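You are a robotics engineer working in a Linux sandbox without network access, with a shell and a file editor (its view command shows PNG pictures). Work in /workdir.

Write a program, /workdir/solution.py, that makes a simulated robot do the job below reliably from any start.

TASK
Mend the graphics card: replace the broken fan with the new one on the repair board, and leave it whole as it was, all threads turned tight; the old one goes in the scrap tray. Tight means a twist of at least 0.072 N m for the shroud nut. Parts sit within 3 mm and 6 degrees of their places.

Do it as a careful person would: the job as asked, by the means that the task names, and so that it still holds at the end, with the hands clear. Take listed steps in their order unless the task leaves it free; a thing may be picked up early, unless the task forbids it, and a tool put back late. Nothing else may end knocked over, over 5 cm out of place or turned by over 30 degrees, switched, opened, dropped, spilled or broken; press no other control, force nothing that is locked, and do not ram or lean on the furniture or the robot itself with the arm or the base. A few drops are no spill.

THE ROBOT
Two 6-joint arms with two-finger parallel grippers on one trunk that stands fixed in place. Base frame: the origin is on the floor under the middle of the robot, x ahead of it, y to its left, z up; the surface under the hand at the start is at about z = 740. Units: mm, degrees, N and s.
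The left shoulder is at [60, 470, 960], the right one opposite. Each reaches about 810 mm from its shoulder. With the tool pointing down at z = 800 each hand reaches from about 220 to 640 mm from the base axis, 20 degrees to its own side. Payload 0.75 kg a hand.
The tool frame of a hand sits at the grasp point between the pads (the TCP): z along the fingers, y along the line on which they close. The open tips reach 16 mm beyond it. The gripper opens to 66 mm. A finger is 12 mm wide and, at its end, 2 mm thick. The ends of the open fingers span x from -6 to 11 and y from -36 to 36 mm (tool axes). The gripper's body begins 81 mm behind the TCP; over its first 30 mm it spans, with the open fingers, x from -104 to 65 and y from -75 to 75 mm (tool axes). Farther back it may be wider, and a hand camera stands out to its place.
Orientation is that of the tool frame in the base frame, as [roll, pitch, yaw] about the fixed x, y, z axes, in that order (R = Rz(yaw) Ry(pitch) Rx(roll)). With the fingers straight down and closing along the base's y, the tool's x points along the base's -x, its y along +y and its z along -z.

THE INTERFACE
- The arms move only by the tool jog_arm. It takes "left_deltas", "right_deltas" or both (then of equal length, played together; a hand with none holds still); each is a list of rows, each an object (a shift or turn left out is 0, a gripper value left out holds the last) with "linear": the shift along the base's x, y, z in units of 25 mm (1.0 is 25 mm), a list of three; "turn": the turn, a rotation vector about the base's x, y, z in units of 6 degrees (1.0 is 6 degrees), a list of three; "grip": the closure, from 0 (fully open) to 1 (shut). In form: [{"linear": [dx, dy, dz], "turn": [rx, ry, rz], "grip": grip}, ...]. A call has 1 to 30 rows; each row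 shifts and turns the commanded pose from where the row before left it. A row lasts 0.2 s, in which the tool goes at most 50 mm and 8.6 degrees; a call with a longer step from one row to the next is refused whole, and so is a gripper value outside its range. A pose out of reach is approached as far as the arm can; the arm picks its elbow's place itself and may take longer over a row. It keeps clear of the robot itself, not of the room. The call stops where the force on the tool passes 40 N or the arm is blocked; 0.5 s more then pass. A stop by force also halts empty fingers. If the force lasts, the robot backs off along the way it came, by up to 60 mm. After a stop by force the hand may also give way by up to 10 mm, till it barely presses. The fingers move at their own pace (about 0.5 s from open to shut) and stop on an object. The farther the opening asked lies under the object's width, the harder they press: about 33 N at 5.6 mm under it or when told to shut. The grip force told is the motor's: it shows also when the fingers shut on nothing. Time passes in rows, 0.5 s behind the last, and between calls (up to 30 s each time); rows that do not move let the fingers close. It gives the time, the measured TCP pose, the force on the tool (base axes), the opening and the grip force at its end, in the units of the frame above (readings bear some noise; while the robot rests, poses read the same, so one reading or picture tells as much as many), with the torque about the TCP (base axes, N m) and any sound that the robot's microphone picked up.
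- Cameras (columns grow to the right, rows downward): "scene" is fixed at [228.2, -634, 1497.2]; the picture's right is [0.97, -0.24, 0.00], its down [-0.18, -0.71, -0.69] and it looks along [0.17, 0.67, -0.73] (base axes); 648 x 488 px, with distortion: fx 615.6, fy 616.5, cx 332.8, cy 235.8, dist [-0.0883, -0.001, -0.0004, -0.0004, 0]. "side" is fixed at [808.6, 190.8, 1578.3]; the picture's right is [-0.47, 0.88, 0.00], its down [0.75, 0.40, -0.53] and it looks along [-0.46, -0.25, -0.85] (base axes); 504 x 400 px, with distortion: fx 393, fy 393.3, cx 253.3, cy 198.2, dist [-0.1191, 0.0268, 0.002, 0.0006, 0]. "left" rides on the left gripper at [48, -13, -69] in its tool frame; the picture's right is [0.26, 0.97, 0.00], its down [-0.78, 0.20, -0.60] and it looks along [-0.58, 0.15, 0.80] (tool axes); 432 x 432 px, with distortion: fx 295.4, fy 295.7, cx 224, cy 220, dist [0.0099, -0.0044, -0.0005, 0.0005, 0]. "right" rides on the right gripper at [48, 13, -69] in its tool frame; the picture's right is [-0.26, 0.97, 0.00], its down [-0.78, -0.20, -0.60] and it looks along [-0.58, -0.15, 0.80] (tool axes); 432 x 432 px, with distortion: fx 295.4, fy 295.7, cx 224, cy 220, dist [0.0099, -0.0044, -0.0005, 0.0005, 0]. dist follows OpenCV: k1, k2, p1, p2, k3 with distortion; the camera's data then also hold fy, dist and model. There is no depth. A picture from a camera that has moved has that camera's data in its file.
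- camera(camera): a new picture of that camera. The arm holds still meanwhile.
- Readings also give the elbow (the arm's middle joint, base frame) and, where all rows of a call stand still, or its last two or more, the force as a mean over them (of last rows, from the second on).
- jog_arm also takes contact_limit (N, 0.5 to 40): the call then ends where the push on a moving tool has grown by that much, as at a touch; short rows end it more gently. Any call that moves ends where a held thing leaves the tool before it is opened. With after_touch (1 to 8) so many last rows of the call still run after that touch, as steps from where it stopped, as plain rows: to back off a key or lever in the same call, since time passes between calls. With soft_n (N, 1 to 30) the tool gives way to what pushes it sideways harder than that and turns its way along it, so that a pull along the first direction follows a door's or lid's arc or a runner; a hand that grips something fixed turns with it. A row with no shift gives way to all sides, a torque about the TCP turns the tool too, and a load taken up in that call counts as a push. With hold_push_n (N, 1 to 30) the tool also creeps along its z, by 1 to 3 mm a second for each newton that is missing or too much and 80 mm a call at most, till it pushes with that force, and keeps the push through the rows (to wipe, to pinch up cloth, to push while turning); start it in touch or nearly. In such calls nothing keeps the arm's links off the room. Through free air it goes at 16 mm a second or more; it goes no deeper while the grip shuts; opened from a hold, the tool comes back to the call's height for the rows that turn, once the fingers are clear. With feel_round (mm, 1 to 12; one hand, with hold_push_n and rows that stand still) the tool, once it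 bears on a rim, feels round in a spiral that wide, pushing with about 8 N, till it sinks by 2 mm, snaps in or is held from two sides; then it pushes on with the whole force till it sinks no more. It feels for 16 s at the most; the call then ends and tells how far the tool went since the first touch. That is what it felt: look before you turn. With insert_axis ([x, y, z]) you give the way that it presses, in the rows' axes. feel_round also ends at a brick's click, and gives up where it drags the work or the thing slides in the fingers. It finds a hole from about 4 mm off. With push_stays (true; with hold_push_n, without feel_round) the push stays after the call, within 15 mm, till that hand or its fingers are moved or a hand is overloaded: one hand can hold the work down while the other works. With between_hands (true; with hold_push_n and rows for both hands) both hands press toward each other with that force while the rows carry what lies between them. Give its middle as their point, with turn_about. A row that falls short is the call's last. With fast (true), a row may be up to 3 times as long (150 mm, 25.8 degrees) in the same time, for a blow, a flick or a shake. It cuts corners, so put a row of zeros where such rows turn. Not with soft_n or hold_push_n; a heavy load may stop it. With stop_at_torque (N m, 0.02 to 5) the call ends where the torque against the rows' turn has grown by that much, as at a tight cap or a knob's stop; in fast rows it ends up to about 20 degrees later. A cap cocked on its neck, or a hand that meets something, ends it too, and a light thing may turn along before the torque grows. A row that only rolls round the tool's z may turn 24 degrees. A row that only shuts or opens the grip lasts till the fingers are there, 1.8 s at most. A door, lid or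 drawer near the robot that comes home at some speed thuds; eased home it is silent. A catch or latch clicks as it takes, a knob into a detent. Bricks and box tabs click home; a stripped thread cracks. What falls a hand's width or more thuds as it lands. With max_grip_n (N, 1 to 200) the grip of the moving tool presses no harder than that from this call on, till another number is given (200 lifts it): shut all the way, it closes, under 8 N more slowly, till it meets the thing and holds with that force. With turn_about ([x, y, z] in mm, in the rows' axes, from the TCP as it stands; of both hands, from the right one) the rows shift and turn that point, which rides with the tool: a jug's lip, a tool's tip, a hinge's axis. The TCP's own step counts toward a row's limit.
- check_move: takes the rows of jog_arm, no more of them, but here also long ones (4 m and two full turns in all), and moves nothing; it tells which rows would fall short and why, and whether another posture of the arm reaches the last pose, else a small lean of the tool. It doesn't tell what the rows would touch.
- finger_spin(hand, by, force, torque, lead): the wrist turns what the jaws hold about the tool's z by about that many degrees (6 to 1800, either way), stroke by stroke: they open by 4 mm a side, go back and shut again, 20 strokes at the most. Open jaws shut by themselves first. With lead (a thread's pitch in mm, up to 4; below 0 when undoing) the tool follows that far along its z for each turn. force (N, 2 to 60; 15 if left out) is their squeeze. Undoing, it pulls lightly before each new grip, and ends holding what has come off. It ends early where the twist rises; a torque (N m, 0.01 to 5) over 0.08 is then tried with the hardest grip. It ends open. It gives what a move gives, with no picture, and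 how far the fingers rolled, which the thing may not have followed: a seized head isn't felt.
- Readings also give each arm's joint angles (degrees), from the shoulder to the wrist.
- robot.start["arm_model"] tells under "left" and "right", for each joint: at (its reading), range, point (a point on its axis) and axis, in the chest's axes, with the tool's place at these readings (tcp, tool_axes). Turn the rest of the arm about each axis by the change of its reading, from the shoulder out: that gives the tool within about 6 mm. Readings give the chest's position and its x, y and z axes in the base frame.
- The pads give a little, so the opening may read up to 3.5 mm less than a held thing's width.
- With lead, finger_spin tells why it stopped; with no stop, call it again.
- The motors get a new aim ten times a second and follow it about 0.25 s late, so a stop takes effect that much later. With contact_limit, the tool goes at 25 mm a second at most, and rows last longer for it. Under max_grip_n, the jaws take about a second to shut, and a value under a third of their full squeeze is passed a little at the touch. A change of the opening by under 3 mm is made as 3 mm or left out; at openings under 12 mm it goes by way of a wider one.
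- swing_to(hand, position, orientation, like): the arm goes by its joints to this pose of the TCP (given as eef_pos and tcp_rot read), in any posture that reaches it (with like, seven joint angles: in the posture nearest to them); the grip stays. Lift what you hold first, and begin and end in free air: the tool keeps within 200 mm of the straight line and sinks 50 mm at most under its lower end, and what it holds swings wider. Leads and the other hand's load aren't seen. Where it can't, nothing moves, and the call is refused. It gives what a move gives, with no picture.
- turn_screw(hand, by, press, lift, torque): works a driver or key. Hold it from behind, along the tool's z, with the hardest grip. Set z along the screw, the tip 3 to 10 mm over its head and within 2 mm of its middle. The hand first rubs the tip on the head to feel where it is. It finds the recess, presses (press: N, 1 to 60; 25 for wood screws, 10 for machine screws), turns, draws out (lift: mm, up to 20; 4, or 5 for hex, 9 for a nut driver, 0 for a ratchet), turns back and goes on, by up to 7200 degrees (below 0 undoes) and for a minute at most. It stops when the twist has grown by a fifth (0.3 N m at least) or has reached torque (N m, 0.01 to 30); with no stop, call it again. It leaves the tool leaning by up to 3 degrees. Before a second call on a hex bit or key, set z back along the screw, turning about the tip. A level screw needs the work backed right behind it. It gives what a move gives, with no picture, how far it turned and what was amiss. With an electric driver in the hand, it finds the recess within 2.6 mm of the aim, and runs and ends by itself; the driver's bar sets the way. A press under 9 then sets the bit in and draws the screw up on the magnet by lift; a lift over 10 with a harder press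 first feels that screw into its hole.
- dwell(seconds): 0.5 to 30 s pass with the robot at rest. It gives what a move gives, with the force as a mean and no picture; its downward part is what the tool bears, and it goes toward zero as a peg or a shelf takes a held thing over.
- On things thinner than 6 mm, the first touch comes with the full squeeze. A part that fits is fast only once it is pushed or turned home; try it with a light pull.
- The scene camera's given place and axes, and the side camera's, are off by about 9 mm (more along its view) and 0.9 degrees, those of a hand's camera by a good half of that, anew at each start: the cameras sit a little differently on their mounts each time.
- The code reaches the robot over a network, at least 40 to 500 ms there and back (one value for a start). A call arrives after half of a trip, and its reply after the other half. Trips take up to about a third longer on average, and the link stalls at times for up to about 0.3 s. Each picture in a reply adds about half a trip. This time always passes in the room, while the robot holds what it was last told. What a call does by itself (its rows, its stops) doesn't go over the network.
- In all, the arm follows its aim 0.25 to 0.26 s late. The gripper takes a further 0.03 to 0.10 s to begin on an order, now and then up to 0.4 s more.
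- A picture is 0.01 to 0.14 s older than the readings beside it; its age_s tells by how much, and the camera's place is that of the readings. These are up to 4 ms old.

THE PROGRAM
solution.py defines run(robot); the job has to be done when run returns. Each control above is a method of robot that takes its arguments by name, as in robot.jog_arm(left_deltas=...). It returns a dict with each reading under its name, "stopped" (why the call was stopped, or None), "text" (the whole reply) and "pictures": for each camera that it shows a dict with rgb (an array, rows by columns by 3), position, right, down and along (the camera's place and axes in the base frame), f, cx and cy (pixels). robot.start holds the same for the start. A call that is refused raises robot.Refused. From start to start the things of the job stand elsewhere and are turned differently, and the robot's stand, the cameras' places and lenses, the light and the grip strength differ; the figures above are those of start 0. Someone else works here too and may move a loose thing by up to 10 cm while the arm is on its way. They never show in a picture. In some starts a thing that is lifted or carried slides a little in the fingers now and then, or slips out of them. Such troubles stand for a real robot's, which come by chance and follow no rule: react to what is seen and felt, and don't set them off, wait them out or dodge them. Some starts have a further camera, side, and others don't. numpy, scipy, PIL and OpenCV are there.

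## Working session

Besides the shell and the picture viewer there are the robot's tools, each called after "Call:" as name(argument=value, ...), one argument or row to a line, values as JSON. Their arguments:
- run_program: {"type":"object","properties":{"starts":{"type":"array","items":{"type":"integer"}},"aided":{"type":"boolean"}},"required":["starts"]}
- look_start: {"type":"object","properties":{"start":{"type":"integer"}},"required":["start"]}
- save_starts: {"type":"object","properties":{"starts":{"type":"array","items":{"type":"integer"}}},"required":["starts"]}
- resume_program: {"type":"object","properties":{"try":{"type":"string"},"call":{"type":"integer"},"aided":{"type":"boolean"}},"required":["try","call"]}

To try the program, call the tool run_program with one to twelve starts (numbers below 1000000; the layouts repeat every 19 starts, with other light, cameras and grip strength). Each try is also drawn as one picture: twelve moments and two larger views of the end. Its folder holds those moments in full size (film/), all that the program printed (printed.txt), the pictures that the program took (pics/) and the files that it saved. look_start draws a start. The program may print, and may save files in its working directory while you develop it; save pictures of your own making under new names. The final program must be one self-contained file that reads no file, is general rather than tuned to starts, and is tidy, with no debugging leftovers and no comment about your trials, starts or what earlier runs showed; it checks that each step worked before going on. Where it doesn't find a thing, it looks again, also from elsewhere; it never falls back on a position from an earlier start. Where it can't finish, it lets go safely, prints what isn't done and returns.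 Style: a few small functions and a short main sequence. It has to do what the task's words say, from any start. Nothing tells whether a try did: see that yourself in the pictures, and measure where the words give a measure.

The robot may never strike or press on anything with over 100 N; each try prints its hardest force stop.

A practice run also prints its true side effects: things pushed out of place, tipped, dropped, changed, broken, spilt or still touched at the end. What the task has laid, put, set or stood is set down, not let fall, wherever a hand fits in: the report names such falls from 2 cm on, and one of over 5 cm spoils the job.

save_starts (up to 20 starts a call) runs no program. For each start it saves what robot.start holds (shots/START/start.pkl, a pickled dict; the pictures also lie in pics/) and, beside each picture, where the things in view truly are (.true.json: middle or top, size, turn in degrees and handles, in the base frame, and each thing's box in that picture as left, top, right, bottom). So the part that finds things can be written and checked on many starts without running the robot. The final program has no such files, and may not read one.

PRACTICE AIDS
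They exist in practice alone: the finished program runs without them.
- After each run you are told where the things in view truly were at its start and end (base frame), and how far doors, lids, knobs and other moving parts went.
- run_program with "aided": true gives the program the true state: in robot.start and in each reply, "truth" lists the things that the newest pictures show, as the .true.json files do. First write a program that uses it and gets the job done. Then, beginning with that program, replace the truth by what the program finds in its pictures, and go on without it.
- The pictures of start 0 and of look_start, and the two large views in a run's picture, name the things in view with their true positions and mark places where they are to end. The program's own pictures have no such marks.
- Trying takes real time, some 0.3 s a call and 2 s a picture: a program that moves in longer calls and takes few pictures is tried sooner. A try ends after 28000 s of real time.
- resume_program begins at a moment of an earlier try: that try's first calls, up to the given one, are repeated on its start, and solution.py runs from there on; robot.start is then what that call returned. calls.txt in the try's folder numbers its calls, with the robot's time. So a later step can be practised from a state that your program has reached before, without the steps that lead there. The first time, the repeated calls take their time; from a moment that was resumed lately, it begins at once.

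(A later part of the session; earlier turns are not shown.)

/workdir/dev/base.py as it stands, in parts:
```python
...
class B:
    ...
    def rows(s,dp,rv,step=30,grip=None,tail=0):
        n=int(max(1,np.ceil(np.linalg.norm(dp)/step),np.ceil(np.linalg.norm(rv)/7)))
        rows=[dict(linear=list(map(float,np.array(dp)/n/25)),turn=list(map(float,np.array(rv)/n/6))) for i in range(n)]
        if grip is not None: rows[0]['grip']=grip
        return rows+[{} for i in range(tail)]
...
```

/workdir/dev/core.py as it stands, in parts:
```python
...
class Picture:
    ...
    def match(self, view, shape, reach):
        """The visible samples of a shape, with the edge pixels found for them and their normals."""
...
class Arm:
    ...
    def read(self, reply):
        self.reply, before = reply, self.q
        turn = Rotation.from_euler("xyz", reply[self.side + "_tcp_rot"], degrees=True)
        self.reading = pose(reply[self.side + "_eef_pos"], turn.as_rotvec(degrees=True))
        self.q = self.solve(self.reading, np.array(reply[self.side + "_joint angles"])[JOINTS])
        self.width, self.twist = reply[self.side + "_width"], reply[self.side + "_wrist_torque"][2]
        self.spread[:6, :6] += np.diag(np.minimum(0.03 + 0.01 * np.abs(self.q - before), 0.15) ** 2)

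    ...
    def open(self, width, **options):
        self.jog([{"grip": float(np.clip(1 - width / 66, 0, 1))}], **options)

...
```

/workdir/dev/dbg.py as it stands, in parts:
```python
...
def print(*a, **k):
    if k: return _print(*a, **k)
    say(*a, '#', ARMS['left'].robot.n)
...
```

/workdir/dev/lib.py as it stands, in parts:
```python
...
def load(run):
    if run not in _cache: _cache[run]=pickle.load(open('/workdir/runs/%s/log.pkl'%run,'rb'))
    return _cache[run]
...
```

Call:
run_program(
  starts=[112,113,114,115,116,117,118,100,102,110,11,4],
  aided=true,
)

```text
start 112: the program ran to its end; ended at 983 s after 643 calls; force stops 0; side effects: none; picture: runs/033_start112/film.png
truly, at the start (base frame, mm): fan shroud middle [343.0, 22.0, 783.0], turned -90.0 degrees; fan middle [297.0, 249.0, 754.0], turned 96.0 degrees; fan middle [343.0, -9.0, 780.0], turned -90.0 degrees; shroud nut middle [343.0, 91.0, 799.0], turned -90.0 degrees; shroud nut middle [343.0, -47.0, 799.0], turned -90.0 degrees; broken fan middle [343.0, 53.0, 780.0], turned -90.0 degrees; scrap tray top [403.0, -213.0, 752.0], turned -90.0 degrees; graphics card middle [339.0, 23.0, 777.0], turned -90.0 degrees; repair board middle [363.0, 22.0, 752.0], turned -90.0 degrees; scrap tray middle [403.0, -213.0, 760.0], turned -90.0 degrees; graphics card leaflet middle [650.0, -80.0, 873.0], turned -87.0 degrees
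truly, at the end (base frame, mm): fan shroud middle [342.0, 21.0, 783.0], turned -90.0 degrees; fan middle [342.0, 52.0, 780.0], turned 90.0 degrees; fan middle [342.0, -10.0, 780.0], turned -90.0 degrees; shroud nut middle [343.0, 90.0, 799.0], turned -176.0 degrees; shroud nut middle [342.0, -48.0, 799.0], turned -116.0 degrees; broken fan middle [403.0, -212.0, 758.0], turned -90.0 degrees; scrap tray top [403.0, -213.0, 752.0], turned -90.0 degrees; scrap tray middle [403.0, -213.0, 760.0], turned -90.0 degrees; graphics card middle [339.0, 22.0, 777.0], turned -90.0 degrees; graphics card leaflet middle [650.0, -80.0, 873.0], turned -87.0 degrees; repair board middle [363.0, 22.0, 752.0], turned -90.0 degrees; yellow plug middle [512.0, -677.0, 745.0], turned -90.0 degrees

start 113: the program ran to its end; ended at 1118 s after 604 calls; force stops 0; side effects: none; picture: runs/033_start113/film.png
truly, at the start (base frame, mm): fan shroud middle [393.0, 72.0, 783.0], turned -90.0 degrees; fan middle [398.0, 269.0, 754.0], turned -97.0 degrees; fan middle [393.0, 41.0, 780.0], turned -90.0 degrees; shroud nut middle [393.0, 141.0, 799.0], turned -90.0 degrees; shroud nut middle [393.0, 3.0, 799.0], turned -90.0 degrees; broken fan middle [393.0, 103.0, 780.0], turned -90.0 degrees; scrap tray top [453.0, -163.0, 752.0], turned -90.0 degrees; graphics card middle [389.0, 73.0, 777.0], turned -90.0 degrees; scrap tray middle [453.0, -163.0, 760.0], turned -90.0 degrees; repair board middle [413.0, 72.0, 752.0], turned -90.0 degrees; graphics card leaflet middle [697.0, 120.0, 873.0], turned -86.0 degrees
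truly, at the end (base frame, mm): fan shroud middle [393.0, 73.0, 783.0], turned -90.0 degrees; fan middle [392.0, 104.0, 780.0], turned -90.0 degrees; fan middle [392.0, 42.0, 780.0], turned -90.0 degrees; shroud nut middle [393.0, 142.0, 799.0], turned 156.0 degrees; shroud nut middle [393.0, 4.0, 799.0], turned -171.0 degrees; broken fan middle [453.0, -161.0, 758.0], turned -90.0 degrees; scrap tray top [453.0, -163.0, 752.0], turned -90.0 degrees; scrap tray middle [453.0, -163.0, 760.0], turned -90.0 degrees; graphics card middle [389.0, 74.0, 777.0], turned -90.0 degrees; repair board middle [413.0, 72.0, 752.0], turned -90.0 degrees; graphics card leaflet middle [697.0, 120.0, 873.0], turned -86.0 degrees

start 114: the program ran to its end; ended at 1412 s after 1043 calls; force stops 0; side effects: none; picture: runs/033_start114/film.png
truly, at the start (base frame, mm): fan shroud middle [443.0, -28.0, 783.0], turned -90.0 degrees; fan middle [350.0, 172.0, 754.0], turned 0.0 degrees; fan middle [443.0, -59.0, 780.0], turned -90.0 degrees; shroud nut middle [443.0, 41.0, 799.0], turned -90.0 degrees; shroud nut middle [443.0, -97.0, 799.0], turned -90.0 degrees; broken fan middle [443.0, 3.0, 780.0], turned -90.0 degrees; scrap tray top [503.0, -263.0, 752.0], turned -90.0 degrees; graphics card middle [439.0, -27.0, 777.0], turned -90.0 degrees; repair board middle [463.0, -28.0, 752.0], turned -90.0 degrees; scrap tray middle [503.0, -263.0, 760.0], turned -90.0 degrees
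truly, at the end (base frame, mm): fan shroud middle [444.0, -27.0, 783.0], turned -90.0 degrees; fan middle [444.0, 4.0, 780.0], turned 0.0 degrees; fan middle [444.0, -58.0, 780.0], turned -90.0 degrees; shroud nut middle [444.0, 41.0, 799.0], turned -168.0 degrees; shroud nut middle [443.0, -97.0, 799.0], turned -119.0 degrees; broken fan middle [506.0, -259.0, 758.0], turned -90.0 degrees; scrap tray top [503.0, -263.0, 752.0], turned -90.0 degrees; scrap tray middle [503.0, -263.0, 760.0], turned -90.0 degrees; graphics card middle [440.0, -27.0, 777.0], turned -90.0 degrees; repair board middle [463.0, -28.0, 752.0], turned -90.0 degrees; graphics card leaflet middle [744.0, 26.0, 873.0], turned -86.0 degrees; yellow plug middle [612.0, -727.0, 745.0], turned -90.0 degrees
the left arm was held up # 437
the left nut does not go home # 537
the left nut does not go home # 639
the left arm was held up # 693
the left nut does not go home # 790

start 115: the program ran to its end; ended at 1088 s after 693 calls; force stops 0; side effects: none; picture: runs/033_start115/film.png
truly, at the start (base frame, mm): fan shroud middle [393.0, -28.0, 783.0], turned -90.0 degrees; fan middle [314.0, 160.0, 754.0], turned 169.0 degrees; fan middle [393.0, -59.0, 780.0], turned -90.0 degrees; shroud nut middle [393.0, 41.0, 799.0], turned -90.0 degrees; shroud nut middle [393.0, -97.0, 799.0], turned -90.0 degrees; broken fan middle [393.0, 3.0, 780.0], turned -90.0 degrees; scrap tray top [453.0, -263.0, 752.0], turned -90.0 degrees; scrap tray middle [453.0, -263.0, 760.0], turned -90.0 degrees; graphics card middle [389.0, -27.0, 777.0], turned -90.0 degrees; repair board middle [413.0, -28.0, 752.0], turned -90.0 degrees
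truly, at the end (base frame, mm): fan shroud middle [393.0, -27.0, 783.0], turned -89.0 degrees; fan middle [392.0, 3.0, 780.0], turned -180.0 degrees; fan middle [393.0, -58.0, 780.0], turned -89.0 degrees; shroud nut middle [393.0, 42.0, 799.0], turned -63.0 degrees; shroud nut middle [390.0, -144.0, 756.0], turned -173.0 degrees; broken fan middle [452.0, -262.0, 758.0], turned -90.0 degrees; scrap tray top [453.0, -262.0, 752.0], turned -90.0 degrees; scrap tray middle [453.0, -262.0, 760.0], turned -90.0 degrees; graphics card middle [389.0, -26.0, 777.0], turned -90.0 degrees; repair board middle [413.0, -27.0, 752.0], turned -90.0 degrees; yellow plug middle [562.0, -727.0, 745.0], turned -90.0 degrees
the left nut is not where it was # 355
the right nut does not go home # 606
the right nut is not where it was # 620
the toppled nut is not where it was # 638
the toppled nut is not where it was # 657
the toppled nut is not where it was # 673
the toppled nut is not where it was # 689
not done: fasten right nut # 689

start 116: the program ran to its end; ended at 1141 s after 725 calls; force stops 0; side effects: none; picture: runs/033_start116/film.png
truly, at the start (base frame, mm): fan shroud middle [343.0, -128.0, 783.0], turned -90.0 degrees; fan middle [296.0, 137.0, 754.0], turned -26.0 degrees; fan middle [343.0, -159.0, 780.0], turned -90.0 degrees; shroud nut middle [343.0, -59.0, 799.0], turned -90.0 degrees; shroud nut middle [343.0, -197.0, 799.0], turned -90.0 degrees; broken fan middle [343.0, -97.0, 780.0], turned -90.0 degrees; scrap tray top [403.0, -363.0, 752.0], turned -90.0 degrees; graphics card middle [339.0, -127.0, 777.0], turned -90.0 degrees; repair board middle [363.0, -128.0, 752.0], turned -90.0 degrees; scrap tray middle [403.0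, -363.0, 760.0], turned -90.0 degrees; graphics card leaflet middle [658.0, -157.0, 873.0], turned -86.0 degrees
truly, at the end (base frame, mm): fan shroud middle [343.0, -128.0, 783.0], turned -90.0 degrees; fan middle [342.0, -98.0, 780.0], turned 0.0 degrees; fan middle [343.0, -159.0, 780.0], turned -90.0 degrees; shroud nut middle [343.0, -60.0, 799.0], turned -115.0 degrees; shroud nut middle [343.0, -198.0, 799.0], turned -115.0 degrees; broken fan middle [404.0, -363.0, 758.0], turned -90.0 degrees; scrap tray top [403.0, -363.0, 752.0], turned -90.0 degrees; scrap tray middle [403.0, -363.0, 760.0], turned -90.0 degrees; graphics card middle [339.0, -128.0, 777.0], turned -90.0 degrees; repair board middle [363.0, -128.0, 752.0], turned -90.0 degrees; yellow plug middle [512.0, -827.0, 745.0], turned -90.0 degrees; graphics card leaflet middle [658.0, -157.0, 873.0], turned -86.0 degrees
the right nut does not go home # 574
the right nut is not where it was # 588

start 117: the program ran to its end; ended at 1196 s after 835 calls; force stops 0; side effects: none; picture: runs/033_start117/film.png
truly, at the start (base frame, mm): fan shroud middle [443.0, -28.0, 783.0], turned -90.0 degrees; fan middle [371.0, 229.0, 754.0], turned -86.0 degrees; fan middle [443.0, -59.0, 780.0], turned -90.0 degrees; shroud nut middle [443.0, 41.0, 799.0], turned -90.0 degrees; shroud nut middle [443.0, -97.0, 799.0], turned -90.0 degrees; broken fan middle [443.0, 3.0, 780.0], turned -90.0 degrees; scrap tray top [503.0, -263.0, 752.0], turned -90.0 degrees; scrap tray middle [503.0, -263.0, 760.0], turned -90.0 degrees; graphics card middle [439.0, -27.0, 777.0], turned -90.0 degrees; repair board middle [463.0, -28.0, 752.0], turned -90.0 degrees
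truly, at the end (base frame, mm): fan shroud middle [444.0, -27.0, 783.0], turned -90.0 degrees; fan middle [443.0, 3.0, 780.0], turned -90.0 degrees; fan middle [444.0, -59.0, 780.0], turned -90.0 degrees; shroud nut middle [443.0, 41.0, 799.0], turned -24.0 degrees; shroud nut middle [443.0, -97.0, 799.0], turned -117.0 degrees; broken fan middle [517.0, -260.0, 758.0], turned -90.0 degrees; scrap tray top [504.0, -263.0, 752.0], turned -90.0 degrees; scrap tray middle [504.0, -263.0, 760.0], turned -90.0 degrees; graphics card middle [439.0, -27.0, 777.0], turned -90.0 degrees; repair board middle [463.0, -28.0, 752.0], turned -90.0 degrees; yellow plug middle [612.0, -727.0, 745.0], turned -90.0 degrees
the left arm was held up # 48
the left arm was held up # 113
the scrap tray is not where it was # 346
the shroud is not where it was # 421
the left arm was held up # 495
the left arm was held up # 546

start 118: the program ran to its end; ended at 1011 s after 641 calls; force stops 0; side effects: none; picture: runs/033_start118/film.png
truly, at the start (base frame, mm): fan shroud middle [393.0, 72.0, 783.0], turned -90.0 degrees; fan middle [391.0, 295.0, 754.0], turned 53.0 degrees; fan middle [393.0, 41.0, 780.0], turned -90.0 degrees; shroud nut middle [393.0, 141.0, 799.0], turned -90.0 degrees; shroud nut middle [393.0, 3.0, 799.0], turned -90.0 degrees; broken fan middle [393.0, 103.0, 780.0], turned -90.0 degrees; scrap tray top [453.0, -163.0, 752.0], turned -90.0 degrees; scrap tray middle [453.0, -163.0, 760.0], turned -90.0 degrees; graphics card middle [389.0, 73.0, 777.0], turned -90.0 degrees; repair board middle [413.0, 72.0, 752.0], turned -90.0 degrees; graphics card leaflet middle [729.0, -23.0, 873.0], turned -79.0 degrees
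truly, at the end (base frame, mm): fan shroud middle [393.0, 73.0, 783.0], turned -91.0 degrees; fan middle [393.0, 104.0, 780.0], turned 90.0 degrees; fan middle [392.0, 42.0, 780.0], turned -90.0 degrees; shroud nut middle [393.0, 141.0, 799.0], turned 147.0 degrees; shroud nut middle [393.0, 3.0, 799.0], turned 175.0 degrees; broken fan middle [454.0, -161.0, 758.0], turned -90.0 degrees; scrap tray top [453.0, -163.0, 752.0], turned -90.0 degrees; scrap tray middle [453.0, -163.0, 760.0], turned -90.0 degrees; graphics card middle [389.0, 73.0, 777.0], turned -90.0 degrees; repair board middle [413.0, 72.0, 752.0], turned -90.0 degrees; graphics card leaflet middle [729.0, -23.0, 873.0], turned -79.0 degrees; yellow plug middle [562.0, -627.0, 745.0], turned -90.0 degrees
the shroud is not where it was # 353
the left arm was held up # 372

start 100: the program ran to its end; ended at 981 s after 624 calls; force stops 0; side effects: none; picture: runs/033_start100/film.png
truly, at the start (base frame, mm): fan shroud middle [393.0, 22.0, 783.0], turned -90.0 degrees; fan middle [391.0, 253.0, 754.0], turned 130.0 degrees; fan middle [393.0, -9.0, 780.0], turned -90.0 degrees; shroud nut middle [393.0, 91.0, 799.0], turned -90.0 degrees; shroud nut middle [393.0, -47.0, 799.0], turned -90.0 degrees; broken fan middle [393.0, 53.0, 780.0], turned -90.0 degrees; scrap tray top [453.0, -213.0, 752.0], turned -90.0 degrees; graphics card middle [389.0, 23.0, 777.0], turned -90.0 degrees; scrap tray middle [453.0, -213.0, 760.0], turned -90.0 degrees; repair board middle [413.0, 22.0, 752.0], turned -90.0 degrees; graphics card leaflet middle [731.0, 58.0, 873.0], turned -75.0 degrees
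truly, at the end (base frame, mm): fan shroud middle [394.0, 21.0, 783.0], turned -90.0 degrees; fan middle [394.0, 52.0, 780.0], turned 90.0 degrees; fan middle [393.0, -10.0, 780.0], turned -90.0 degrees; shroud nut middle [393.0, 90.0, 799.0], turned 159.0 degrees; shroud nut middle [393.0, -48.0, 799.0], turned -110.0 degrees; broken fan middle [455.0, -212.0, 758.0], turned -90.0 degrees; scrap tray top [453.0, -213.0, 752.0], turned -90.0 degrees; scrap tray middle [453.0, -213.0, 760.0], turned -90.0 degrees; graphics card middle [389.0, 22.0, 777.0], turned -90.0 degrees; repair board middle [413.0, 22.0, 752.0], turned -90.0 degrees; yellow plug middle [562.0, -677.0, 745.0], turned -90.0 degrees
the left arm was held up # 373

start 102: the program ran to its end; ended at 990 s after 630 calls; force stops 0; side effects: none; picture: runs/033_start102/film.png
truly, at the start (base frame, mm): fan shroud middle [393.0, 72.0, 783.0], turned -90.0 degrees; fan middle [348.0, 295.0, 754.0], turned -71.0 degrees; fan middle [393.0, 41.0, 780.0], turned -90.0 degrees; shroud nut middle [393.0, 141.0, 799.0], turned -90.0 degrees; shroud nut middle [393.0, 3.0, 799.0], turned -90.0 degrees; broken fan middle [393.0, 103.0, 780.0], turned -90.0 degrees; scrap tray top [453.0, -163.0, 752.0], turned -90.0 degrees; graphics card middle [389.0, 73.0, 777.0], turned -90.0 degrees; scrap tray middle [453.0, -163.0, 760.0], turned -90.0 degrees; repair board middle [413.0, 72.0, 752.0], turned -90.0 degrees; graphics card leaflet middle [723.0, 119.0, 873.0], turned -78.0 degrees
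truly, at the end (base frame, mm): fan shroud middle [392.0, 73.0, 783.0], turned -90.0 degrees; fan middle [392.0, 103.0, 780.0], turned -90.0 degrees; fan middle [392.0, 42.0, 780.0], turned -90.0 degrees; shroud nut middle [392.0, 142.0, 799.0], turned 154.0 degrees; shroud nut middle [393.0, 4.0, 799.0], turned 150.0 degrees; broken fan middle [455.0, -160.0, 758.0], turned -90.0 degrees; scrap tray top [453.0, -162.0, 752.0], turned -90.0 degrees; scrap tray middle [453.0, -162.0, 760.0], turned -90.0 degrees; graphics card middle [389.0, 74.0, 777.0], turned -90.0 degrees; repair board middle [413.0, 73.0, 752.0], turned -90.0 degrees; yellow plug middle [562.0, -627.0, 745.0], turned -90.0 degrees
the right nut is not where it was # 501

start 110: the program ran to its end; ended at 1025 s after 681 calls; force stops 0; side effects: none; picture: runs/033_start110/film.png
truly, at the start (base frame, mm): fan shroud middle [343.0, 22.0, 783.0], turned -90.0 degrees; fan middle [379.0, 263.0, 754.0], turned -80.0 degrees; fan middle [343.0, -9.0, 780.0], turned -90.0 degrees; shroud nut middle [343.0, 91.0, 799.0], turned -90.0 degrees; shroud nut middle [343.0, -47.0, 799.0], turned -90.0 degrees; broken fan middle [343.0, 53.0, 780.0], turned -90.0 degrees; scrap tray top [403.0, -213.0, 752.0], turned -90.0 degrees; scrap tray middle [403.0, -213.0, 760.0], turned -90.0 degrees; graphics card middle [339.0, 23.0, 777.0], turned -90.0 degrees; repair board middle [363.0, 22.0, 752.0], turned -90.0 degrees; graphics card leaflet middle [651.0, 148.0, 873.0], turned -85.0 degrees
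truly, at the end (base frame, mm): fan shroud middle [343.0, 23.0, 783.0], turned -90.0 degrees; fan middle [343.0, 53.0, 780.0], turned -90.0 degrees; fan middle [343.0, -8.0, 780.0], turned -90.0 degrees; shroud nut middle [343.0, 92.0, 799.0], turned -175.0 degrees; shroud nut middle [343.0, -46.0, 799.0], turned -114.0 degrees; broken fan middle [403.0, -212.0, 758.0], turned -90.0 degrees; scrap tray top [403.0, -212.0, 752.0], turned -90.0 degrees; scrap tray middle [403.0, -212.0, 760.0], turned -90.0 degrees; graphics card leaflet middle [651.0, 148.0, 873.0], turned -85.0 degrees; graphics card middle [339.0, 24.0, 777.0], turned -90.0 degrees; repair board middle [363.0, 23.0, 752.0], turned -90.0 degrees; yellow plug middle [512.0, -677.0, 745.0], turned -90.0 degrees
the right nut is not where it was # 593

start 11: the program ran to its end; ended at 320 s after 224 calls; force stops 0; side effects: gpu shroud is still touched; picture: runs/033_start11/film.png
truly, at the start (base frame, mm): fan shroud middle [293.0, -28.0, 783.0], turned -90.0 degrees; fan middle [336.0, 174.0, 754.0], turned -84.0 degrees; fan middle [293.0, -59.0, 780.0], turned -90.0 degrees; shroud nut middle [293.0, 41.0, 799.0], turned -90.0 degrees; shroud nut middle [293.0, -97.0, 799.0], turned -90.0 degrees; broken fan middle [293.0, 3.0, 780.0], turned -90.0 degrees; scrap tray top [353.0, -263.0, 752.0], turned -90.0 degrees; scrap tray middle [353.0, -263.0, 760.0], turned -90.0 degrees; graphics card middle [289.0, -27.0, 777.0], turned -90.0 degrees; repair board middle [313.0, -28.0, 752.0], turned -90.0 degrees; graphics card leaflet middle [613.0, -99.0, 873.0], turned -85.0 degrees
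truly, at the end (base frame, mm): fan shroud middle [307.0, -375.0, 942.0], turned -90.0 degrees; fan middle [336.0, 174.0, 754.0], turned -84.0 degrees; fan middle [293.0, -60.0, 780.0], turned -90.0 degrees; shroud nut middle [367.0, 37.0, 758.0], turned -170.0 degrees; shroud nut middle [369.0, -100.0, 758.0], turned -107.0 degrees; broken fan middle [292.0, 3.0, 780.0], turned -90.0 degrees; scrap tray top [353.0, -263.0, 752.0], turned -90.0 degrees; scrap tray middle [353.0, -263.0, 760.0], turned -90.0 degrees; graphics card middle [289.0, -27.0, 777.0], turned -90.0 degrees; repair board middle [313.0, -28.0, 752.0], turned -90.0 degrees; graphics card leaflet middle [613.0, -99.0, 873.0], turned -85.0 degrees; yellow plug middle [462.0, -727.0, 745.0], turned -90.0 degrees
no room for the shroud # 223
no room for the shroud # 223
no room for the shroud # 223
no room for the shroud # 223
no room for the shroud # 223
no room for the shroud # 223
not done: take off shroud # 223
no room for the shroud # 223
no room for the shroud # 223
no room for the shroud # 223
no room for the shroud # 223
no room for the shroud # 223
no room for the shroud # 223
not done: scrap broken fan # 223
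not done: install new fan # 223
not done: install shroud # 223
not done: fasten left nut # 223
not done: fasten right nut # 223

start 4: the program ran to its end; ended at 971 s after 610 calls; force stops 0; side effects: none; picture: runs/033_start4/film.png
truly, at the start (base frame, mm): fan shroud middle [393.0, 72.0, 783.0], turned -90.0 degrees; fan middle [391.0, 295.0, 754.0], turned 53.0 degrees; fan middle [393.0, 41.0, 780.0], turned -90.0 degrees; shroud nut middle [393.0, 141.0, 799.0], turned -90.0 degrees; shroud nut middle [393.0, 3.0, 799.0], turned -90.0 degrees; broken fan middle [393.0, 103.0, 780.0], turned -90.0 degrees; scrap tray top [453.0, -163.0, 752.0], turned -90.0 degrees; graphics card middle [389.0, 73.0, 777.0], turned -90.0 degrees; repair board middle [413.0, 72.0, 752.0], turned -90.0 degrees; scrap tray middle [453.0, -163.0, 760.0], turned -90.0 degrees
truly, at the end (base frame, mm): fan shroud middle [392.0, 72.0, 783.0], turned -90.0 degrees; fan middle [392.0, 103.0, 780.0], turned 90.0 degrees; fan middle [392.0, 42.0, 780.0], turned -90.0 degrees; shroud nut middle [393.0, 142.0, 799.0], turned 152.0 degrees; shroud nut middle [393.0, 4.0, 799.0], turned 160.0 degrees; broken fan middle [456.0, -160.0, 758.0], turned -90.0 degrees; scrap tray top [453.0, -163.0, 752.0], turned -90.0 degrees; scrap tray middle [453.0, -163.0, 760.0], turned -90.0 degrees; graphics card middle [389.0, 74.0, 777.0], turned -90.0 degrees; repair board middle [413.0, 72.0, 752.0], turned -90.0 degrees; graphics card leaflet middle [729.0, -24.0, 873.0], turned -79.0 degrees; yellow plug middle [562.0, -627.0, 745.0], turned -90.0 degrees
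```

```bash
cd /workdir; cat > dev/t34.py <<'E'
import re,sys,glob,ast,numpy as np
np.set_printoptions(precision=1,suppress=True)
for f in sorted(sum((glob.glob('/workdir/runs/%s*/log.txt'%p) for p in sys.argv[1:]),[])):
    L=open(f).read().split('\n'); step=''; rows=[]
    for i,l in enumerate(L):
        if l.startswith('STEP'): step=l
        if l.startswith('pressed') and 'fasten' in step:
            m=re.match(r'pressed (\w+) # (\d+) load \[(.*?)\] roll (\S+) w (\S+) z (\S+) F (\[.*?\]) (\S+) (\[.*\])',l)
            v=np.array(m[3].split(),float)
            if v[2]<30: continue
            tr=ast.literal_eval(m[9]); left=step.split()[3]=='left'
            tr=sorted(tr,key=lambda t:-t[2])
            rows.append((step.split()[3][0],m[1][0],int(m[2]),v,float(m[6]),tr[0] if tr else None))
    print(f.split('/')[-2])
    for a,b in zip(rows[::2],rows[1::2]):
        print('   ',a[0],a[1],a[2],a[3][:3],'true',a[5] and (a[5][2]-758,a[5][4]),'|',b[2],b[3][:3],'true',b[5] and (b[5][2]-758,b[5][4]),'dz %.1f'%(a[4]-b[4]))
E
python3 dev/t34.py 033
```

```text
033_start100
    l l 365 [ 4.  67.6 44. ] true (48, 3) | 424 [ 6.  67.6 47.3] true (48, 2) dz -5.2
    l l 431 [-0.6 69.1 44.6] true (45, 0) | 539 [  4.8 -68.5  46.8] true (48, 2) dz -1.9
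033_start102
    l l 405 [ 5.4 68.1 46.2] true (49, 2) | 412 [-0.5 69.5 44.2] true (45, 0) dz 2.7
    r l 534 [  4.9 -70.8  48.5] true (48, 2) | 541 [  1.2 -69.9  45.5] true (45, 1) dz 4.0
033_start11
033_start110
    l l 374 [ 4.7 69.9 44.9] true (48, 2) | 383 [-0.2 69.8 45.1] true (48, 3) dz 0.3
    l l 394 [ 3.5 71.5 45.4] true (48, 3) | 403 [ 0.2 67.9 42.1] true (45, 0) dz 2.9
    r r 520 [  3.6 -70.3  45.8] true (48, 2) | 533 [  0.9 -68.6  46. ] true (48, 2) dz -0.4
    r r 539 [  5.1 -67.5  44.8] true (48, 5) | 548 [ -0.7 -70.   42.7] true (46, 1) dz 2.0
    r r 562 [  4.5 -68.6  44.9] true (48, 2) | 571 [  0.9 -68.9  45.1] true (48, 2) dz 0.3
    r r 579 [  3.8 -69.6  44.8] true (48, 3) | 588 [ -1.1 -69.6  42.5] true (46, 1) dz 2.3
033_start112
    l l 396 [ 5.6 67.1 47. ] true (48, 4) | 403 [ 0.9 68.5 44.1] true (45, 0) dz 3.3
    r r 522 [  4.4 -68.   46.4] true (48, 1) | 533 [ -0.3 -67.9  45.9] true (48, 1) dz 0.1
    r r 544 [  3.8 -68.   45.7] true (49, 1) | 553 [  0.7 -67.5  43. ] true (46, 1) dz 2.7
033_start113
    l l 401 [ 5.4 67.8 46.6] true (48, 3) | 406 [-0.6 68.5 43.9] true (45, 0) dz 2.6
    r l 511 [  5.3 -70.5  47.3] true (48, 3) | 516 [  1.1 -70.   43.7] true (45, 0) dz 2.9
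033_start114
    l l 381 [ 4.  67.2 44.6] true (49, 4) | 388 [-0.6 69.1 45. ] true (49, 3) dz 0.6
    l l 399 [ 4.2 68.6 45.3] true (48, 3) | 407 [ 0.5 68.1 45.2] true (49, 4) dz -0.2
    l l 413 [ 3.8 69.7 45.2] true (48, 3) | 423 [-0.  69.6 45.1] true (48, 3) dz 0.0
    l l 428 [ 4.  69.2 45.4] true (48, 3) | 486 [ 4.3 69.3 46.7] true (48, 2) dz -5.1
    l l 496 [ 1.1 68.1 46.5] true (48, 3) | 504 [ 6.  69.  46.3] true (48, 3) dz 0.1
    l l 512 [ 1.6 67.7 45.5] true (48, 3) | 517 [ 5.3 68.3 45.4] true (48, 4) dz 0.2
    l l 525 [ 0.6 68.3 45. ] true (48, 4) | 531 [ 4.4 69.2 45. ] true (48, 5) dz 0.4
    l l 536 [ 0.2 69.7 44.9] true (48, 4) | 585 [ 5.9 68.1 46.3] true (48, 5) dz 0.2
    l l 592 [ 1.2 69.6 46.2] true (48, 5) | 604 [ 3.7 68.5 43.6] true (48, 2) dz 2.8
    l l 610 [ 0.4 68.4 44.1] true (48, 4) | 619 [ 3.7 69.4 44.2] true (48, 3) dz 0.1
    l l 624 [ 0.6 68.9 44. ] true (48, 3) | 632 [ 3.5 67.3 44.3] true (49, 3) dz 0.0
    l l 638 [ 0.4 69.4 44.1] true (48, 4) | 685 [ 5.  68.7 46.6] true (49, 2) dz -4.4
    l l 740 [ 4.1 68.9 46.3] true (48, 5) | 746 [-0.1 69.5 46.4] true (48, 4) dz 0.1
    l l 754 [ 5.  68.6 45.2] true (48, 4) | 761 [ 0.6 68.2 44.8] true (48, 4) dz 0.3
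    l l 768 [ 4.4 68.8 45. ] true (48, 4) | 774 [ 0.1 69.  45.4] true (48, 4) dz -0.2
    l l 780 [ 3.6 68.5 44.4] true (48, 3) | 789 [ 0.6 68.8 44.9] true (48, 3) dz 0.2
    l l 838 [ 5.3 68.5 46.9] true (48, 2) | 843 [-1.1 67.8 43.2] true (45, 0) dz 3.3
    r r 957 [  3.6 -68.7  46.9] true (48, 2) | 964 [ -0.4 -68.4  43.4] true (45, 0) dz 3.7
033_start115
    l l 439 [ 4.4 68.6 47.1] true (48, 3) | 445 [-0.2 68.  43.5] true (45, 0) dz 3.6
    r r 555 [  5.2 -68.4  48.6] true (48, 3) | 562 [  2.  -66.3  47.6] true (48, 2) dz -0.7
    r r 571 [  4.9 -66.5  47.5] true (48, 5) | 576 [  1.4 -67.   48.3] true (48, 3) dz -1.3
    r r 582 [  4.8 -66.6  48.5] true (48, 7) | 592 [  1.  -65.   45.9] true (46, 28) dz 2.8
    r r 598 [  4.3 -65.1  45.5] true (46, 36) | 605 [ -0.3 -66.2  43.8] true (45, 38) dz 1.8
033_start116
    l r 392 [ 5.3 71.  47.2] true (48, 1) | 400 [-0.6 68.8 43.7] true (45, 0) dz 3.3
    r r 515 [  4.2 -68.7  42.8] true (48, 2) | 525 [ -0.5 -68.6  42.4] true (48, 2) dz 1.4
    r r 535 [  2.9 -68.7  41.8] true (48, 3) | 544 [ -0.2 -69.2  41.4] true (48, 5) dz 1.0
    r r 549 [  3.6 -67.7  42.1] true (48, 4) | 559 [ -0.4 -68.5  41.8] true (48, 5) dz 0.4
    r r 564 [  1.6 -70.2  41.4] true (48, 4) | 573 [  0.7 -68.8  41.8] true (49, 5) dz -0.1
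    r r 623 [  5.  -69.4  45.3] true (48, 6) | 630 [ -0.  -69.   43.2] true (46, 2) dz 2.0
    r r 635 [  5.6 -68.   44.9] true (48, 4) | 643 [ -0.1 -68.   41.8] true (46, 0) dz 3.5
033_start117
    l l 592 [ 5.2 67.4 47.8] true (48, 2) | 603 [ 1.  68.6 47.4] true (48, 2) dz 0.6
    l l 615 [ 4.2 69.  48.5] true (48, 2) | 626 [-0.3 67.2 44. ] true (45, 0) dz 3.4
    r r 741 [  4.5 -67.9  47.7] true (48, 3) | 752 [ -0.7 -69.7  45. ] true (45, 0) dz 3.0
033_start118
    l l 440 [ 4.6 69.5 46.4] true (48, 1) | 445 [-0.2 68.2 44. ] true (45, 0) dz 3.0
    r l 558 [  4.5 -69.4  48.4] true (49, 1) | 563 [  0.9 -70.1  45.4] true (45, 0) dz 3.0
033_start4
    l l 398 [ 5.4 68.9 46.3] true (48, 3) | 403 [-0.8 69.8 43.5] true (45, 0) dz 2.7
    r l 516 [  5.  -71.4  48. ] true (48, 7) | 521 [  0.8 -70.   46.1] true (46, 6) dz 2.4
```

```bash
cd /workdir; cat > dev/t35.py <<'E'
exec(open('/workdir/dev/lib.py').read())
run,a,b=sys.argv[1],int(sys.argv[2]),int(sys.argv[3])
LOG,STATE=load(run); S={s['n']:s for s in STATE}
np.set_printoptions(precision=1)
for n in range(a,b+1):
    name,k,r=LOG[n]
    if name=='camera': side=k['camera']
    else: side='left' if 'left_deltas' in k or k.get('hand')=='left' else 'right'
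    p=np.array(r.get(side+'_eef_pos',[0,0,0]))
    if name!='camera':
        rows=k.get(side+'_deltas',[]); lin=sum((np.array(x.get('linear',[0,0,0]))*25 for x in rows),np.zeros(3))
        if len(sys.argv)>4: print(n,side[0],len(rows),lin,'->',p,'F',r[side+'_ft_force'],'w',r[side+'_width'],r[side+'_grasp_force'])
        last=p; continue
    nuts=[t for t in r['truth'] if t['name']=='shroud nut' and 'centre' in t]
    if not nuts: continue
    t=min(nuts,key=lambda t:norm(np.array(t['centre'])-last)); c=np.array(t['centre'])
    sh=[u for u in r['truth'] if u['name']=='fan shroud' and 'centre' in u]
    s=S[n]; held=(s.get('located',s['tool'])@s['grasp'])[:3,3] if s['load'] else 0
    print(n,'   PIC tool-nut',last-c,'tilt',t['tilt'],'true',c-np.array(sh[0]['centre'])+(0,0,25) if sh else '', 'believed',held,'grasp',s['grasp'][:3,3] if s['load'] else '',['%.2f'%f[2] for f in s['fits']])
E
python3 dev/t35.py 033_start116 490 575; python3 dev/t35.py 033_start114 360 430;  python3 dev/t35.py 033_start115 525 606
```

```text
528    PIC tool-nut [ 1.4  8.4 48. ] tilt 0 true [ 1. 69. 41.] believed 0 grasp  ['0.53']
533    PIC tool-nut [-3.3  5.2 87.6] tilt 0 true [   2. -132.    0.] believed 0 grasp  ['0.69']
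536    PIC tool-nut [-1.6  2.7 34.9] tilt 0 true [   2. -132.    0.] believed 0 grasp  ['0.64']
538    PIC tool-nut [-1.   3.5 10.1] tilt 0 true [   2. -132.    0.] believed 0 grasp  ['0.69']
540    PIC tool-nut [-1.6  2.6  8.9] tilt 0 true [   2. -131.    0.] believed [   1.  -132.2   -1.6] grasp [ 0.3  0.1 18.9] ['0.53']
543    PIC tool-nut [-2.   3.3  9.2] tilt 0 true [   2. -132.   33.] believed [   1.3 -132.5   32. ] grasp [ 0.3 -0.2 18.4] ['0.38']
548    PIC tool-nut [-2.4  4.2  8.8] tilt 0 true [ -1. -68.  63.] believed [ -1.3 -68.3  62.3] grasp [ 0.1 -0.1 18.2] ['0.63']
550    PIC tool-nut [-2.5  3.1  9.3] tilt 2 true [  5. -67.  55.] believed [  4.2 -68.6  54.4] grasp [ 0.8 -0.2 18.2] ['0.53']
556    PIC tool-nut [-2.5  3.2 10.5] tilt 3 true [  6. -67.  49.] believed [  5.4 -68.2  48.9] grasp [ 0.9 -0.2 18.2] ['0.47']
558    PIC tool-nut [-1.8  3.5 11.1] tilt 2 true [  0. -69.  54.] believed [ -0.7 -69.9  54.2] grasp [ 1.6 -0.3 18.4] ['0.58']
563    PIC tool-nut [-1.4  2.2 11.2] tilt 2 true [  3. -65.  48.] believed [  2.2 -66.2  48.2] grasp [ 1.8  0.2 18.6] ['0.47']
565    PIC tool-nut [-1.   2.2 11.8] tilt 2 true [  6. -68.  53.] believed [  4.9 -68.8  53.2] grasp [ 2.3  0.2 18.3] ['0.74']
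572    PIC tool-nut [-0.8  1.3 10.8] tilt 6 true [  6. -65.  49.] believed [  5.1 -66.6  48.2] grasp [ 2.7  0.3 17.8] ['0.41']
574    PIC tool-nut [ 0.5  1.2 11.3] tilt 4 true [  1. -69.  53.] believed [  0.4 -69.4  52.9] grasp [ 2.8  0.1 17.6] ['0.62']
577    PIC tool-nut [ 0.9 -0.1 12.1] tilt 3 true [  2. -66.  49.] believed [  2.  -67.1  48.7] grasp [ 4.   0.5 17.1] ['0.81']
579    PIC tool-nut [ 1.5 -1.6 11.6] tilt 2 true [  4. -67.  53.] believed [  3.3 -70.   53.8] grasp [ 5.   0.8 15.9] ['0.97']
583    PIC tool-nut [ 2.4 -1.8 11.3] tilt 7 true [  5. -64.  48.] believed [  5.1 -66.7  48.7] grasp [ 5.2  0.8 15.7] ['0.70']
586    PIC tool-nut [ 2.3 -0.9 11.4] tilt 8 true [ -1. -67.  53.] believed [ -0.7 -69.9  53.9] grasp [ 5.6  0.7 15.2] ['0.78']
593    PIC tool-nut [ 2.5 -1.9 10.5] tilt 29 true [  1. -62.  46.] believed [  0.7 -64.8  46.2] grasp [ 5.7  0.7 15.1] ['0.25']
595    PIC tool-nut [ 1.9 -1.2 10.2] tilt 31 true [  5. -66.  53.] believed [  4.6 -68.7  52.5] grasp [ 5.7  0.7 15.1] ['0.30']
599    PIC tool-nut [ 2.9 -2.1 10.3] tilt 36 true [  4. -62.  46.] believed [  4.1 -65.1  45.8] grasp [ 5.7  0.7 15.1] ['0.24']
601    PIC tool-nut [ 2.8 -1.8  9.6] tilt 37 true [  0. -65.  55.] believed [  0.1 -68.5  53.9] grasp [ 5.7  0.7 15.1] ['0.30']
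606    PIC tool-nut [ 2.6 -1.7  9.5] tilt 38 true [  1. -63.  45.] believed [ -0.1 -66.   44.3] grasp [ 5.7  0.7 15.1] ['0.26']Traceback (most recent call last):
  File "/workdir/dev/t35.py", line 16, in <module>
    t=min(nuts,key=lambda t:norm(np.array(t['centre'])-last)); c=np.array(t['centre'])
  File "/workdir/dev/t35.py", line 16, in <lambda>
    t=min(nuts,key=lambda t:norm(np.array(t['centre'])-last)); c=np.array(t['centre'])
                                                       ^^^^
NameError: name 'last' is not defined. Did you mean: 'list'?
Traceback (most recent call last):
  File "/workdir/dev/t35.py", line 16, in <module>
    t=min(nuts,key=lambda t:norm(np.array(t['centre'])-last)); c=np.array(t['centre'])
  File "/workdir/dev/t35.py", line 16, in <lambda>
    t=min(nuts,key=lambda t:norm(np.array(t['centre'])-last)); c=np.array(t['centre'])
                                                       ^^^^
NameError: name 'last' is not defined. Did you mean: 'list'?
```

```bash
cd /workdir; sed -i 's/^for n in range(a,b+1):/last=np.zeros(3)\nfor n in range(a,b+1):/' dev/t35.py; python3 dev/t35.py 033_start116 491 575; echo;  python3 dev/t35.py 033_start114 345 430; echo; python3 dev/t35.py 033_start110 495 592; echo;  python3 dev/t35.py 033_start114 376 390 v
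```

```text
494    PIC tool-nut [ 1.3  1.  36.8] tilt 0 true [  -1. -132.    0.] believed 0 grasp  ['0.67']
498    PIC tool-nut [-0.6  0.5  8.9] tilt 0 true [  -1. -132.    0.] believed 0 grasp  ['0.67']
500    PIC tool-nut [-0.7  0.2  8.4] tilt 0 true [  -1. -132.    0.] believed [  -0.3 -131.    -2.9] grasp [-0.7 -1.3 19.6] ['0.55']
503    PIC tool-nut [-1.2  0.3  7.3] tilt 1 true [  -2. -131.   37.] believed [  -1.9 -129.4   33.2] grasp [-0.7 -0.7 19.9] ['0.49']
508    PIC tool-nut [-0.3  0.5  8.7] tilt 2 true [ -3. -71.  63.] believed [ -2.5 -69.7  61. ] grasp [-0.9 -0.6 19.4] ['0.60']
512    PIC tool-nut [-0.8  0.2  9.1] tilt 2 true [  5. -70.  56.] believed [  4.7 -69.2  53.9] grasp [ 0.6 -0.2 19.7] ['0.50']
516    PIC tool-nut [-0.2  0.5  6. ] tilt 2 true [  4. -70.  48.] believed [  4.1 -68.6  43.1] grasp [ 0.6 -0.2 19.6] ['0.56']
518    PIC tool-nut [0. 0. 6.] tilt 3 true [  0. -71.  58.] believed [  0.6 -68.7  53.8] grasp [ 0.1 -0.3 18.9] ['0.59']
526    PIC tool-nut [0.  0.8 4.6] tilt 2 true [ -1. -72.  48.] believed [ -0.5 -68.7  42.4] grasp [ 0.1 -0.3 18.9] ['0.59']
528    PIC tool-nut [-0.2  0.9  4.2] tilt 4 true [  3. -72.  61.] believed [  3.4 -68.2  55.5] grasp [ 0.1 -0.5 18.4] ['0.58']
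536    PIC tool-nut [0.4 0.3 3.6] tilt 3 true [  2. -72.  49.] believed [  3.1 -68.5  42. ] grasp [-0.  -0.6 18.4] ['0.58']
538    PIC tool-nut [-0.1  1.   2.7] tilt 5 true [ -1. -73.  61.] believed [ -0.4 -68.2  54.5] grasp [-0.1 -0.6 18.1] ['0.56']
545    PIC tool-nut [0.2 1.  2.6] tilt 5 true [ -1. -74.  49.] believed [ -0.1 -69.3  41.7] grasp [-0.4 -0.6 18. ] ['0.56']
547    PIC tool-nut [0.1 0.3 2. ] tilt 5 true [  4. -73.  60.] believed [  4.6 -69.   53.3] grasp [-0.5 -0.6 17.9] ['0.59']
550    PIC tool-nut [0.1 0.5 2.8] tilt 4 true [  3. -72.  48.] believed [  3.6 -67.8  42.1] grasp [-0.6 -0.7 17.8] ['0.59']
552    PIC tool-nut [0.9 0.6 1.9] tilt 5 true [ -2. -73.  59.] believed [ -1.1 -68.8  52.3] grasp [-0.5 -0.6 17.8] ['0.62']
560    PIC tool-nut [-0.3  0.9  2.4] tilt 5 true [  0. -73.  48.] believed [  0.1 -68.4  41.7] grasp [-0.5 -0.6 17.7] ['0.56']
562    PIC tool-nut [-0.5  1.1  1.6] tilt 5 true [  5. -73.  61.] believed [  5.1 -68.3  53.9] grasp [-0.5 -0.6 17.6] ['0.60']
565    PIC tool-nut [0.2 0.2 2.2] tilt 4 true [  1. -74.  48.] believed [  1.6 -70.1  41.6] grasp [-0.6 -0.7 17.5] ['0.59']
568    PIC tool-nut [-0.2  0.9  1.3] tilt 5 true [  0. -73.  62.] believed [  0.7 -68.2  54.9] grasp [-0.5 -0.7 17.5] ['0.58']
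574    PIC tool-nut [-0.1  1.2  1.3] tilt 5 true [  0. -74.  49.] believed [  0.3 -69.   41.6] grasp [-0.7 -0.7 17.5] ['0.59']

348    PIC tool-nut [  1.3 128.9  62.7] tilt 0 true [  -1. -131.    0.] believed 0 grasp  ['0.99']
355    PIC tool-nut [ 2.  -1.8 87.9] tilt 0 true [ -2. 128.   0.] believed 0 grasp  ['0.70']
358    PIC tool-nut [ 1.3 -3.5 32.4] tilt 0 true [ -2. 128.   0.] believed 0 grasp  ['0.70']
360    PIC tool-nut [ 0.3 -3.9  7.4] tilt 0 true [ -2. 128.   0.] believed 0 grasp  ['0.68']
362    PIC tool-nut [-0.2 -3.8  7. ] tilt 0 true [ -2. 127.   0.] believed [ -2.3 127.7  -1.2] grasp [ 1.1  0.6 19.9] ['0.51']
365    PIC tool-nut [-0.5 -3.7  6.7] tilt 1 true [ -1. 125.  33.] believed [ -1.8 125.   31.7] grasp [ 0.9  0.5 19.8] ['0.41']
370    PIC tool-nut [-0.9 -3.5  6.9] tilt 1 true [ 0. 68. 62.] believed [-0.6 68.2 61.5] grasp [ 0.7  0.5 19.3] ['0.53']
375    PIC tool-nut [-0.6 -3.7  6.8] tilt 2 true [ 5. 69. 56.] believed [ 4.2 69.3 55.1] grasp [ 1.6  0.2 19.5] ['0.49']
382    PIC tool-nut [ 0.  -3.8  3.2] tilt 4 true [ 4. 67. 49.] believed [ 4.  67.1 44.8] grasp [ 1.7  0.2 19.3] ['0.50']
384    PIC tool-nut [ 0.  -3.8  3.9] tilt 3 true [ 0. 71. 57.] believed [-0.1 68.8 54.1] grasp [ 1.6  0.2 18.6] ['0.61']
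389    PIC tool-nut [-0.3 -3.3  2.6] tilt 3 true [ 0. 71. 49.] believed [-0.6 68.8 45.3] grasp [ 1.6  0.1 18.5] ['0.62']
393    PIC tool-nut [-0.9 -3.8  3.3] tilt 3 true [ 5. 72. 55.] believed [ 4.1 69.8 52. ] grasp [ 1.7  0.1 18.5] ['0.47']
400    PIC tool-nut [ 0.1 -3.   3.4] tilt 3 true [ 4. 70. 48.] believed [ 4.  68.3 45.3] grasp [ 1.5  0.2 18.3] ['0.54']
404    PIC tool-nut [-0.4 -3.1  3.4] tilt 4 true [ 0. 72. 57.] believed [-0.1 70.4 54.1] grasp [ 1.6  0.1 18.2] ['0.54']
408    PIC tool-nut [-0.8 -3.3  2.6] tilt 4 true [ 1. 70. 49.] believed [ 0.2 68.  45.4] grasp [ 1.6 -0.1 18.3] ['0.60']
410    PIC tool-nut [-0.6 -3.7  2.7] tilt 3 true [ 5. 71. 59.] believed [ 4.7 68.6 55.7] grasp [ 1.5 -0.  18.2] ['0.58']
414    PIC tool-nut [-0.5 -3.8  3.2] tilt 3 true [ 3. 72. 48.] believed [ 3.7 69.6 45.4] grasp [ 1.4 -0.  18.1] ['0.61']
417    PIC tool-nut [-0.8 -3.   2.8] tilt 4 true [-1. 70. 57.] believed [-0.7 68.3 53.7] grasp [ 1.7 -0.2 18.1] ['0.60']
424    PIC tool-nut [-0.3 -3.8  3.2] tilt 3 true [-1. 72. 48.] believed [-0.3 69.4 45.4] grasp [ 1.4 -0.2 18. ] ['0.61']
426    PIC tool-nut [-1.  -3.2  2.5] tilt 4 true [ 4. 71. 59.] believed [ 4.4 69.2 55.5] grasp [ 1.5 -0.2 18.1] ['0.56']
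429    PIC tool-nut [-0.5 -3.3  3.3] tilt 3 true [ 3. 71. 48.] believed [ 3.6 69.1 45.3] grasp [ 1.3 -0.1 18. ] ['0.59']

497    PIC tool-nut [0.  5.3 8.4] tilt 0 true [  -3. -130.    0.] believed 0 grasp  ['0.68']
499    PIC tool-nut [-1.   5.7  9. ] tilt 1 true [  -1. -129.    1.] believed [  -2.9 -131.7   -1. ] grasp [ 3.4  2.2 23.1] ['0.11']
505    PIC tool-nut [-1.   6.2  8.7] tilt 2 true [  -3. -132.   34.] believed [  -5.6 -134.1   31.4] grasp [ 3.4  2.2 23.1] ['0.09']
510    PIC tool-nut [-0.9  5.4  8.7] tilt 2 true [  0. -66.  66.] believed [ -1.9 -67.9  63.2] grasp [ 3.4  2.2 23.1] ['0.18']
512    PIC tool-nut [-1.2  6.   8.3] tilt 2 true [  7. -67.  58.] believed [  4.8 -68.3  55.1] grasp [ 3.4  2.2 23.1] ['0.21']
521    PIC tool-nut [-1.3  6.1  9. ] tilt 2 true [  6. -69.  49.] believed [  3.7 -70.2  46. ] grasp [ 3.4  2.2 23.1] ['0.21']
527    PIC tool-nut [-0.9  6.1  9.4] tilt 2 true [  2. -68.  55.] believed [  0.1 -69.3  53. ] grasp [ 3.4  2.2 23.1] ['0.18']
534    PIC tool-nut [-1.2  5.8  9.4] tilt 2 true [  3. -67.  49.] believed [  0.7 -68.6  46.2] grasp [ 3.4  2.2 23.1] ['0.20']
537    PIC tool-nut [-1.5  6.4  8.8] tilt 2 true [  7. -68.  55.] believed [  4.3 -68.7  52.6] grasp [ 3.4  2.2 23.1] ['0.18']
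540    PIC tool-nut [-0.8  6.4  8.1] tilt 5 true [  7. -67.  49.] believed [  5.2 -67.4  45.1] grasp [ 3.4  2.2 23.1] ['0.15']
542    PIC tool-nut [-1.5  6.5  8.1] tilt 5 true [  3. -68.  56.] believed [  0.5 -68.8  52.6] grasp [ 3.4  2.2 23.1] ['0.11']
549    PIC tool-nut [-1.6  6.5  8.1] tilt 1 true [  1. -69.  46.] believed [ -1.3 -70.   42.4] grasp [ 3.4  2.2 23.1] ['0.18']
553    PIC tool-nut [-0.6  6.4  9.3] tilt 1 true [  7. -67.  56.] believed [  4.5 -67.6  53.6] grasp [ 3.4  2.2 23.1] ['0.15']
563    PIC tool-nut [-0.6  6.4  8.6] tilt 2 true [  7. -68.  49.] believed [  4.7 -68.4  45.6] grasp [ 3.4  2.2 23.1] ['0.18']
565    PIC tool-nut [-1.9  6.1  8.1] tilt 2 true [  4. -69.  56.] believed [  0.6 -69.8  53. ] grasp [ 3.4  2.2 23.1] ['0.19']
572    PIC tool-nut [-1.6  6.9  8.3] tilt 2 true [  4. -69.  49.] believed [  0.8 -69.1  45.4] grasp [ 3.4  2.2 23.1] ['0.32']
576    PIC tool-nut [-1.1  6.7  8.3] tilt 3 true [  6. -69.  56.] believed [  3.2 -69.4  53. ] grasp [ 3.4  2.2 23.1] ['0.15']
580    PIC tool-nut [-1.5  6.5  8.1] tilt 3 true [  7. -69.  49.] believed [  3.8 -69.5  45.2] grasp [ 3.4  2.2 23.1] ['0.18']
584    PIC tool-nut [-1.8  5.7  8.6] tilt 3 true [  3. -68.  55.] believed [ -0.3 -69.2  52.2] grasp [ 3.4  2.2 23.1] ['0.19']
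589    PIC tool-nut [-1.5  6.5  7.8] tilt 1 true [  1. -69.  46.] believed [ -1.3 -69.8  42.1] grasp [ 3.4  2.2 23.1] ['0.18']

376 l 3 [ -5.3   0.4 -22.1] -> [446.1  39.6 814.6] F [-3.1, 3.3, 2.3] w 14.6 18.5
377 l 3 [ 6.5 -6.4 25.2] -> [449.2  34.9 821.8] F [13.6, -14.8, -2.6] w 14.6 18.5
378 l 4 [ -6.5   8.7 -25.2] -> [445.3  41.  813.8] F [-5.5, 6.7, 0.0] w 14.6 18.5
379 l 4 [ 2.6 -4.1  5.2] -> [446.5  37.8 816.8] F [-10.2, 10.9, 1.3] w 14.6 18.6
380 l 2 [ 3.2 -0.3 14.8] -> [446.9  37.3 816.4] F [9.7, -10.4, -2.7] w 14.6 18.2
381 l 8 [ -3.1   2.7 -28.5] -> [447.   36.2 810.2] F [1.5, -3.6, 7.8] w 13.2 17.1
382    PIC tool-nut [ 0.  -3.8  3.2] tilt 4 true [ 4. 67. 49.] believed [ 4.  67.1 44.8] grasp [ 1.7  0.2 19.3] ['0.50']
383 l 3 [-1.9 -0.5 29.7] -> [443.   40.2 818.9] F [11.2, -12.3, -2.6] w 13.0 16.5
384    PIC tool-nut [ 0.  -3.8  3.9] tilt 3 true [ 0. 71. 57.] believed [-0.1 68.8 54.1] grasp [ 1.6  0.2 18.6] ['0.61']
385 l 3 [-0.5  1.5 -9.9] -> [442.3  40.1 816.6] F [5.1, -4.2, -0.5] w 13.0 17.1
386 l 2 [1.9 0.3 4.3] -> [442.5  40.9 813.2] F [10.2, -12.3, -3.5] w 13.0 16.8
387 l 3 [ 0.6 -1.4  0.1] -> [442.9  40.9 815.7] F [-3.3, 2.5, -3.7] w 13.0 16.5
388 l 8 [ -4.3   2.  -24.4] -> [442.7  40.7 809.6] F [-5.7, 6.7, 6.6] w 13.0 16.5
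389    PIC tool-nut [-0.3 -3.3  2.6] tilt 3 true [ 0. 71. 49.] believed [-0.6 68.8 45.3] grasp [ 1.6  0.1 18.5] ['0.62']
390 l 3 [ 9.7 -2.7 34.5] -> [447.1  39.1 819.3] F [1.2, -1.8, -5.1] w 13.0 16.7
```

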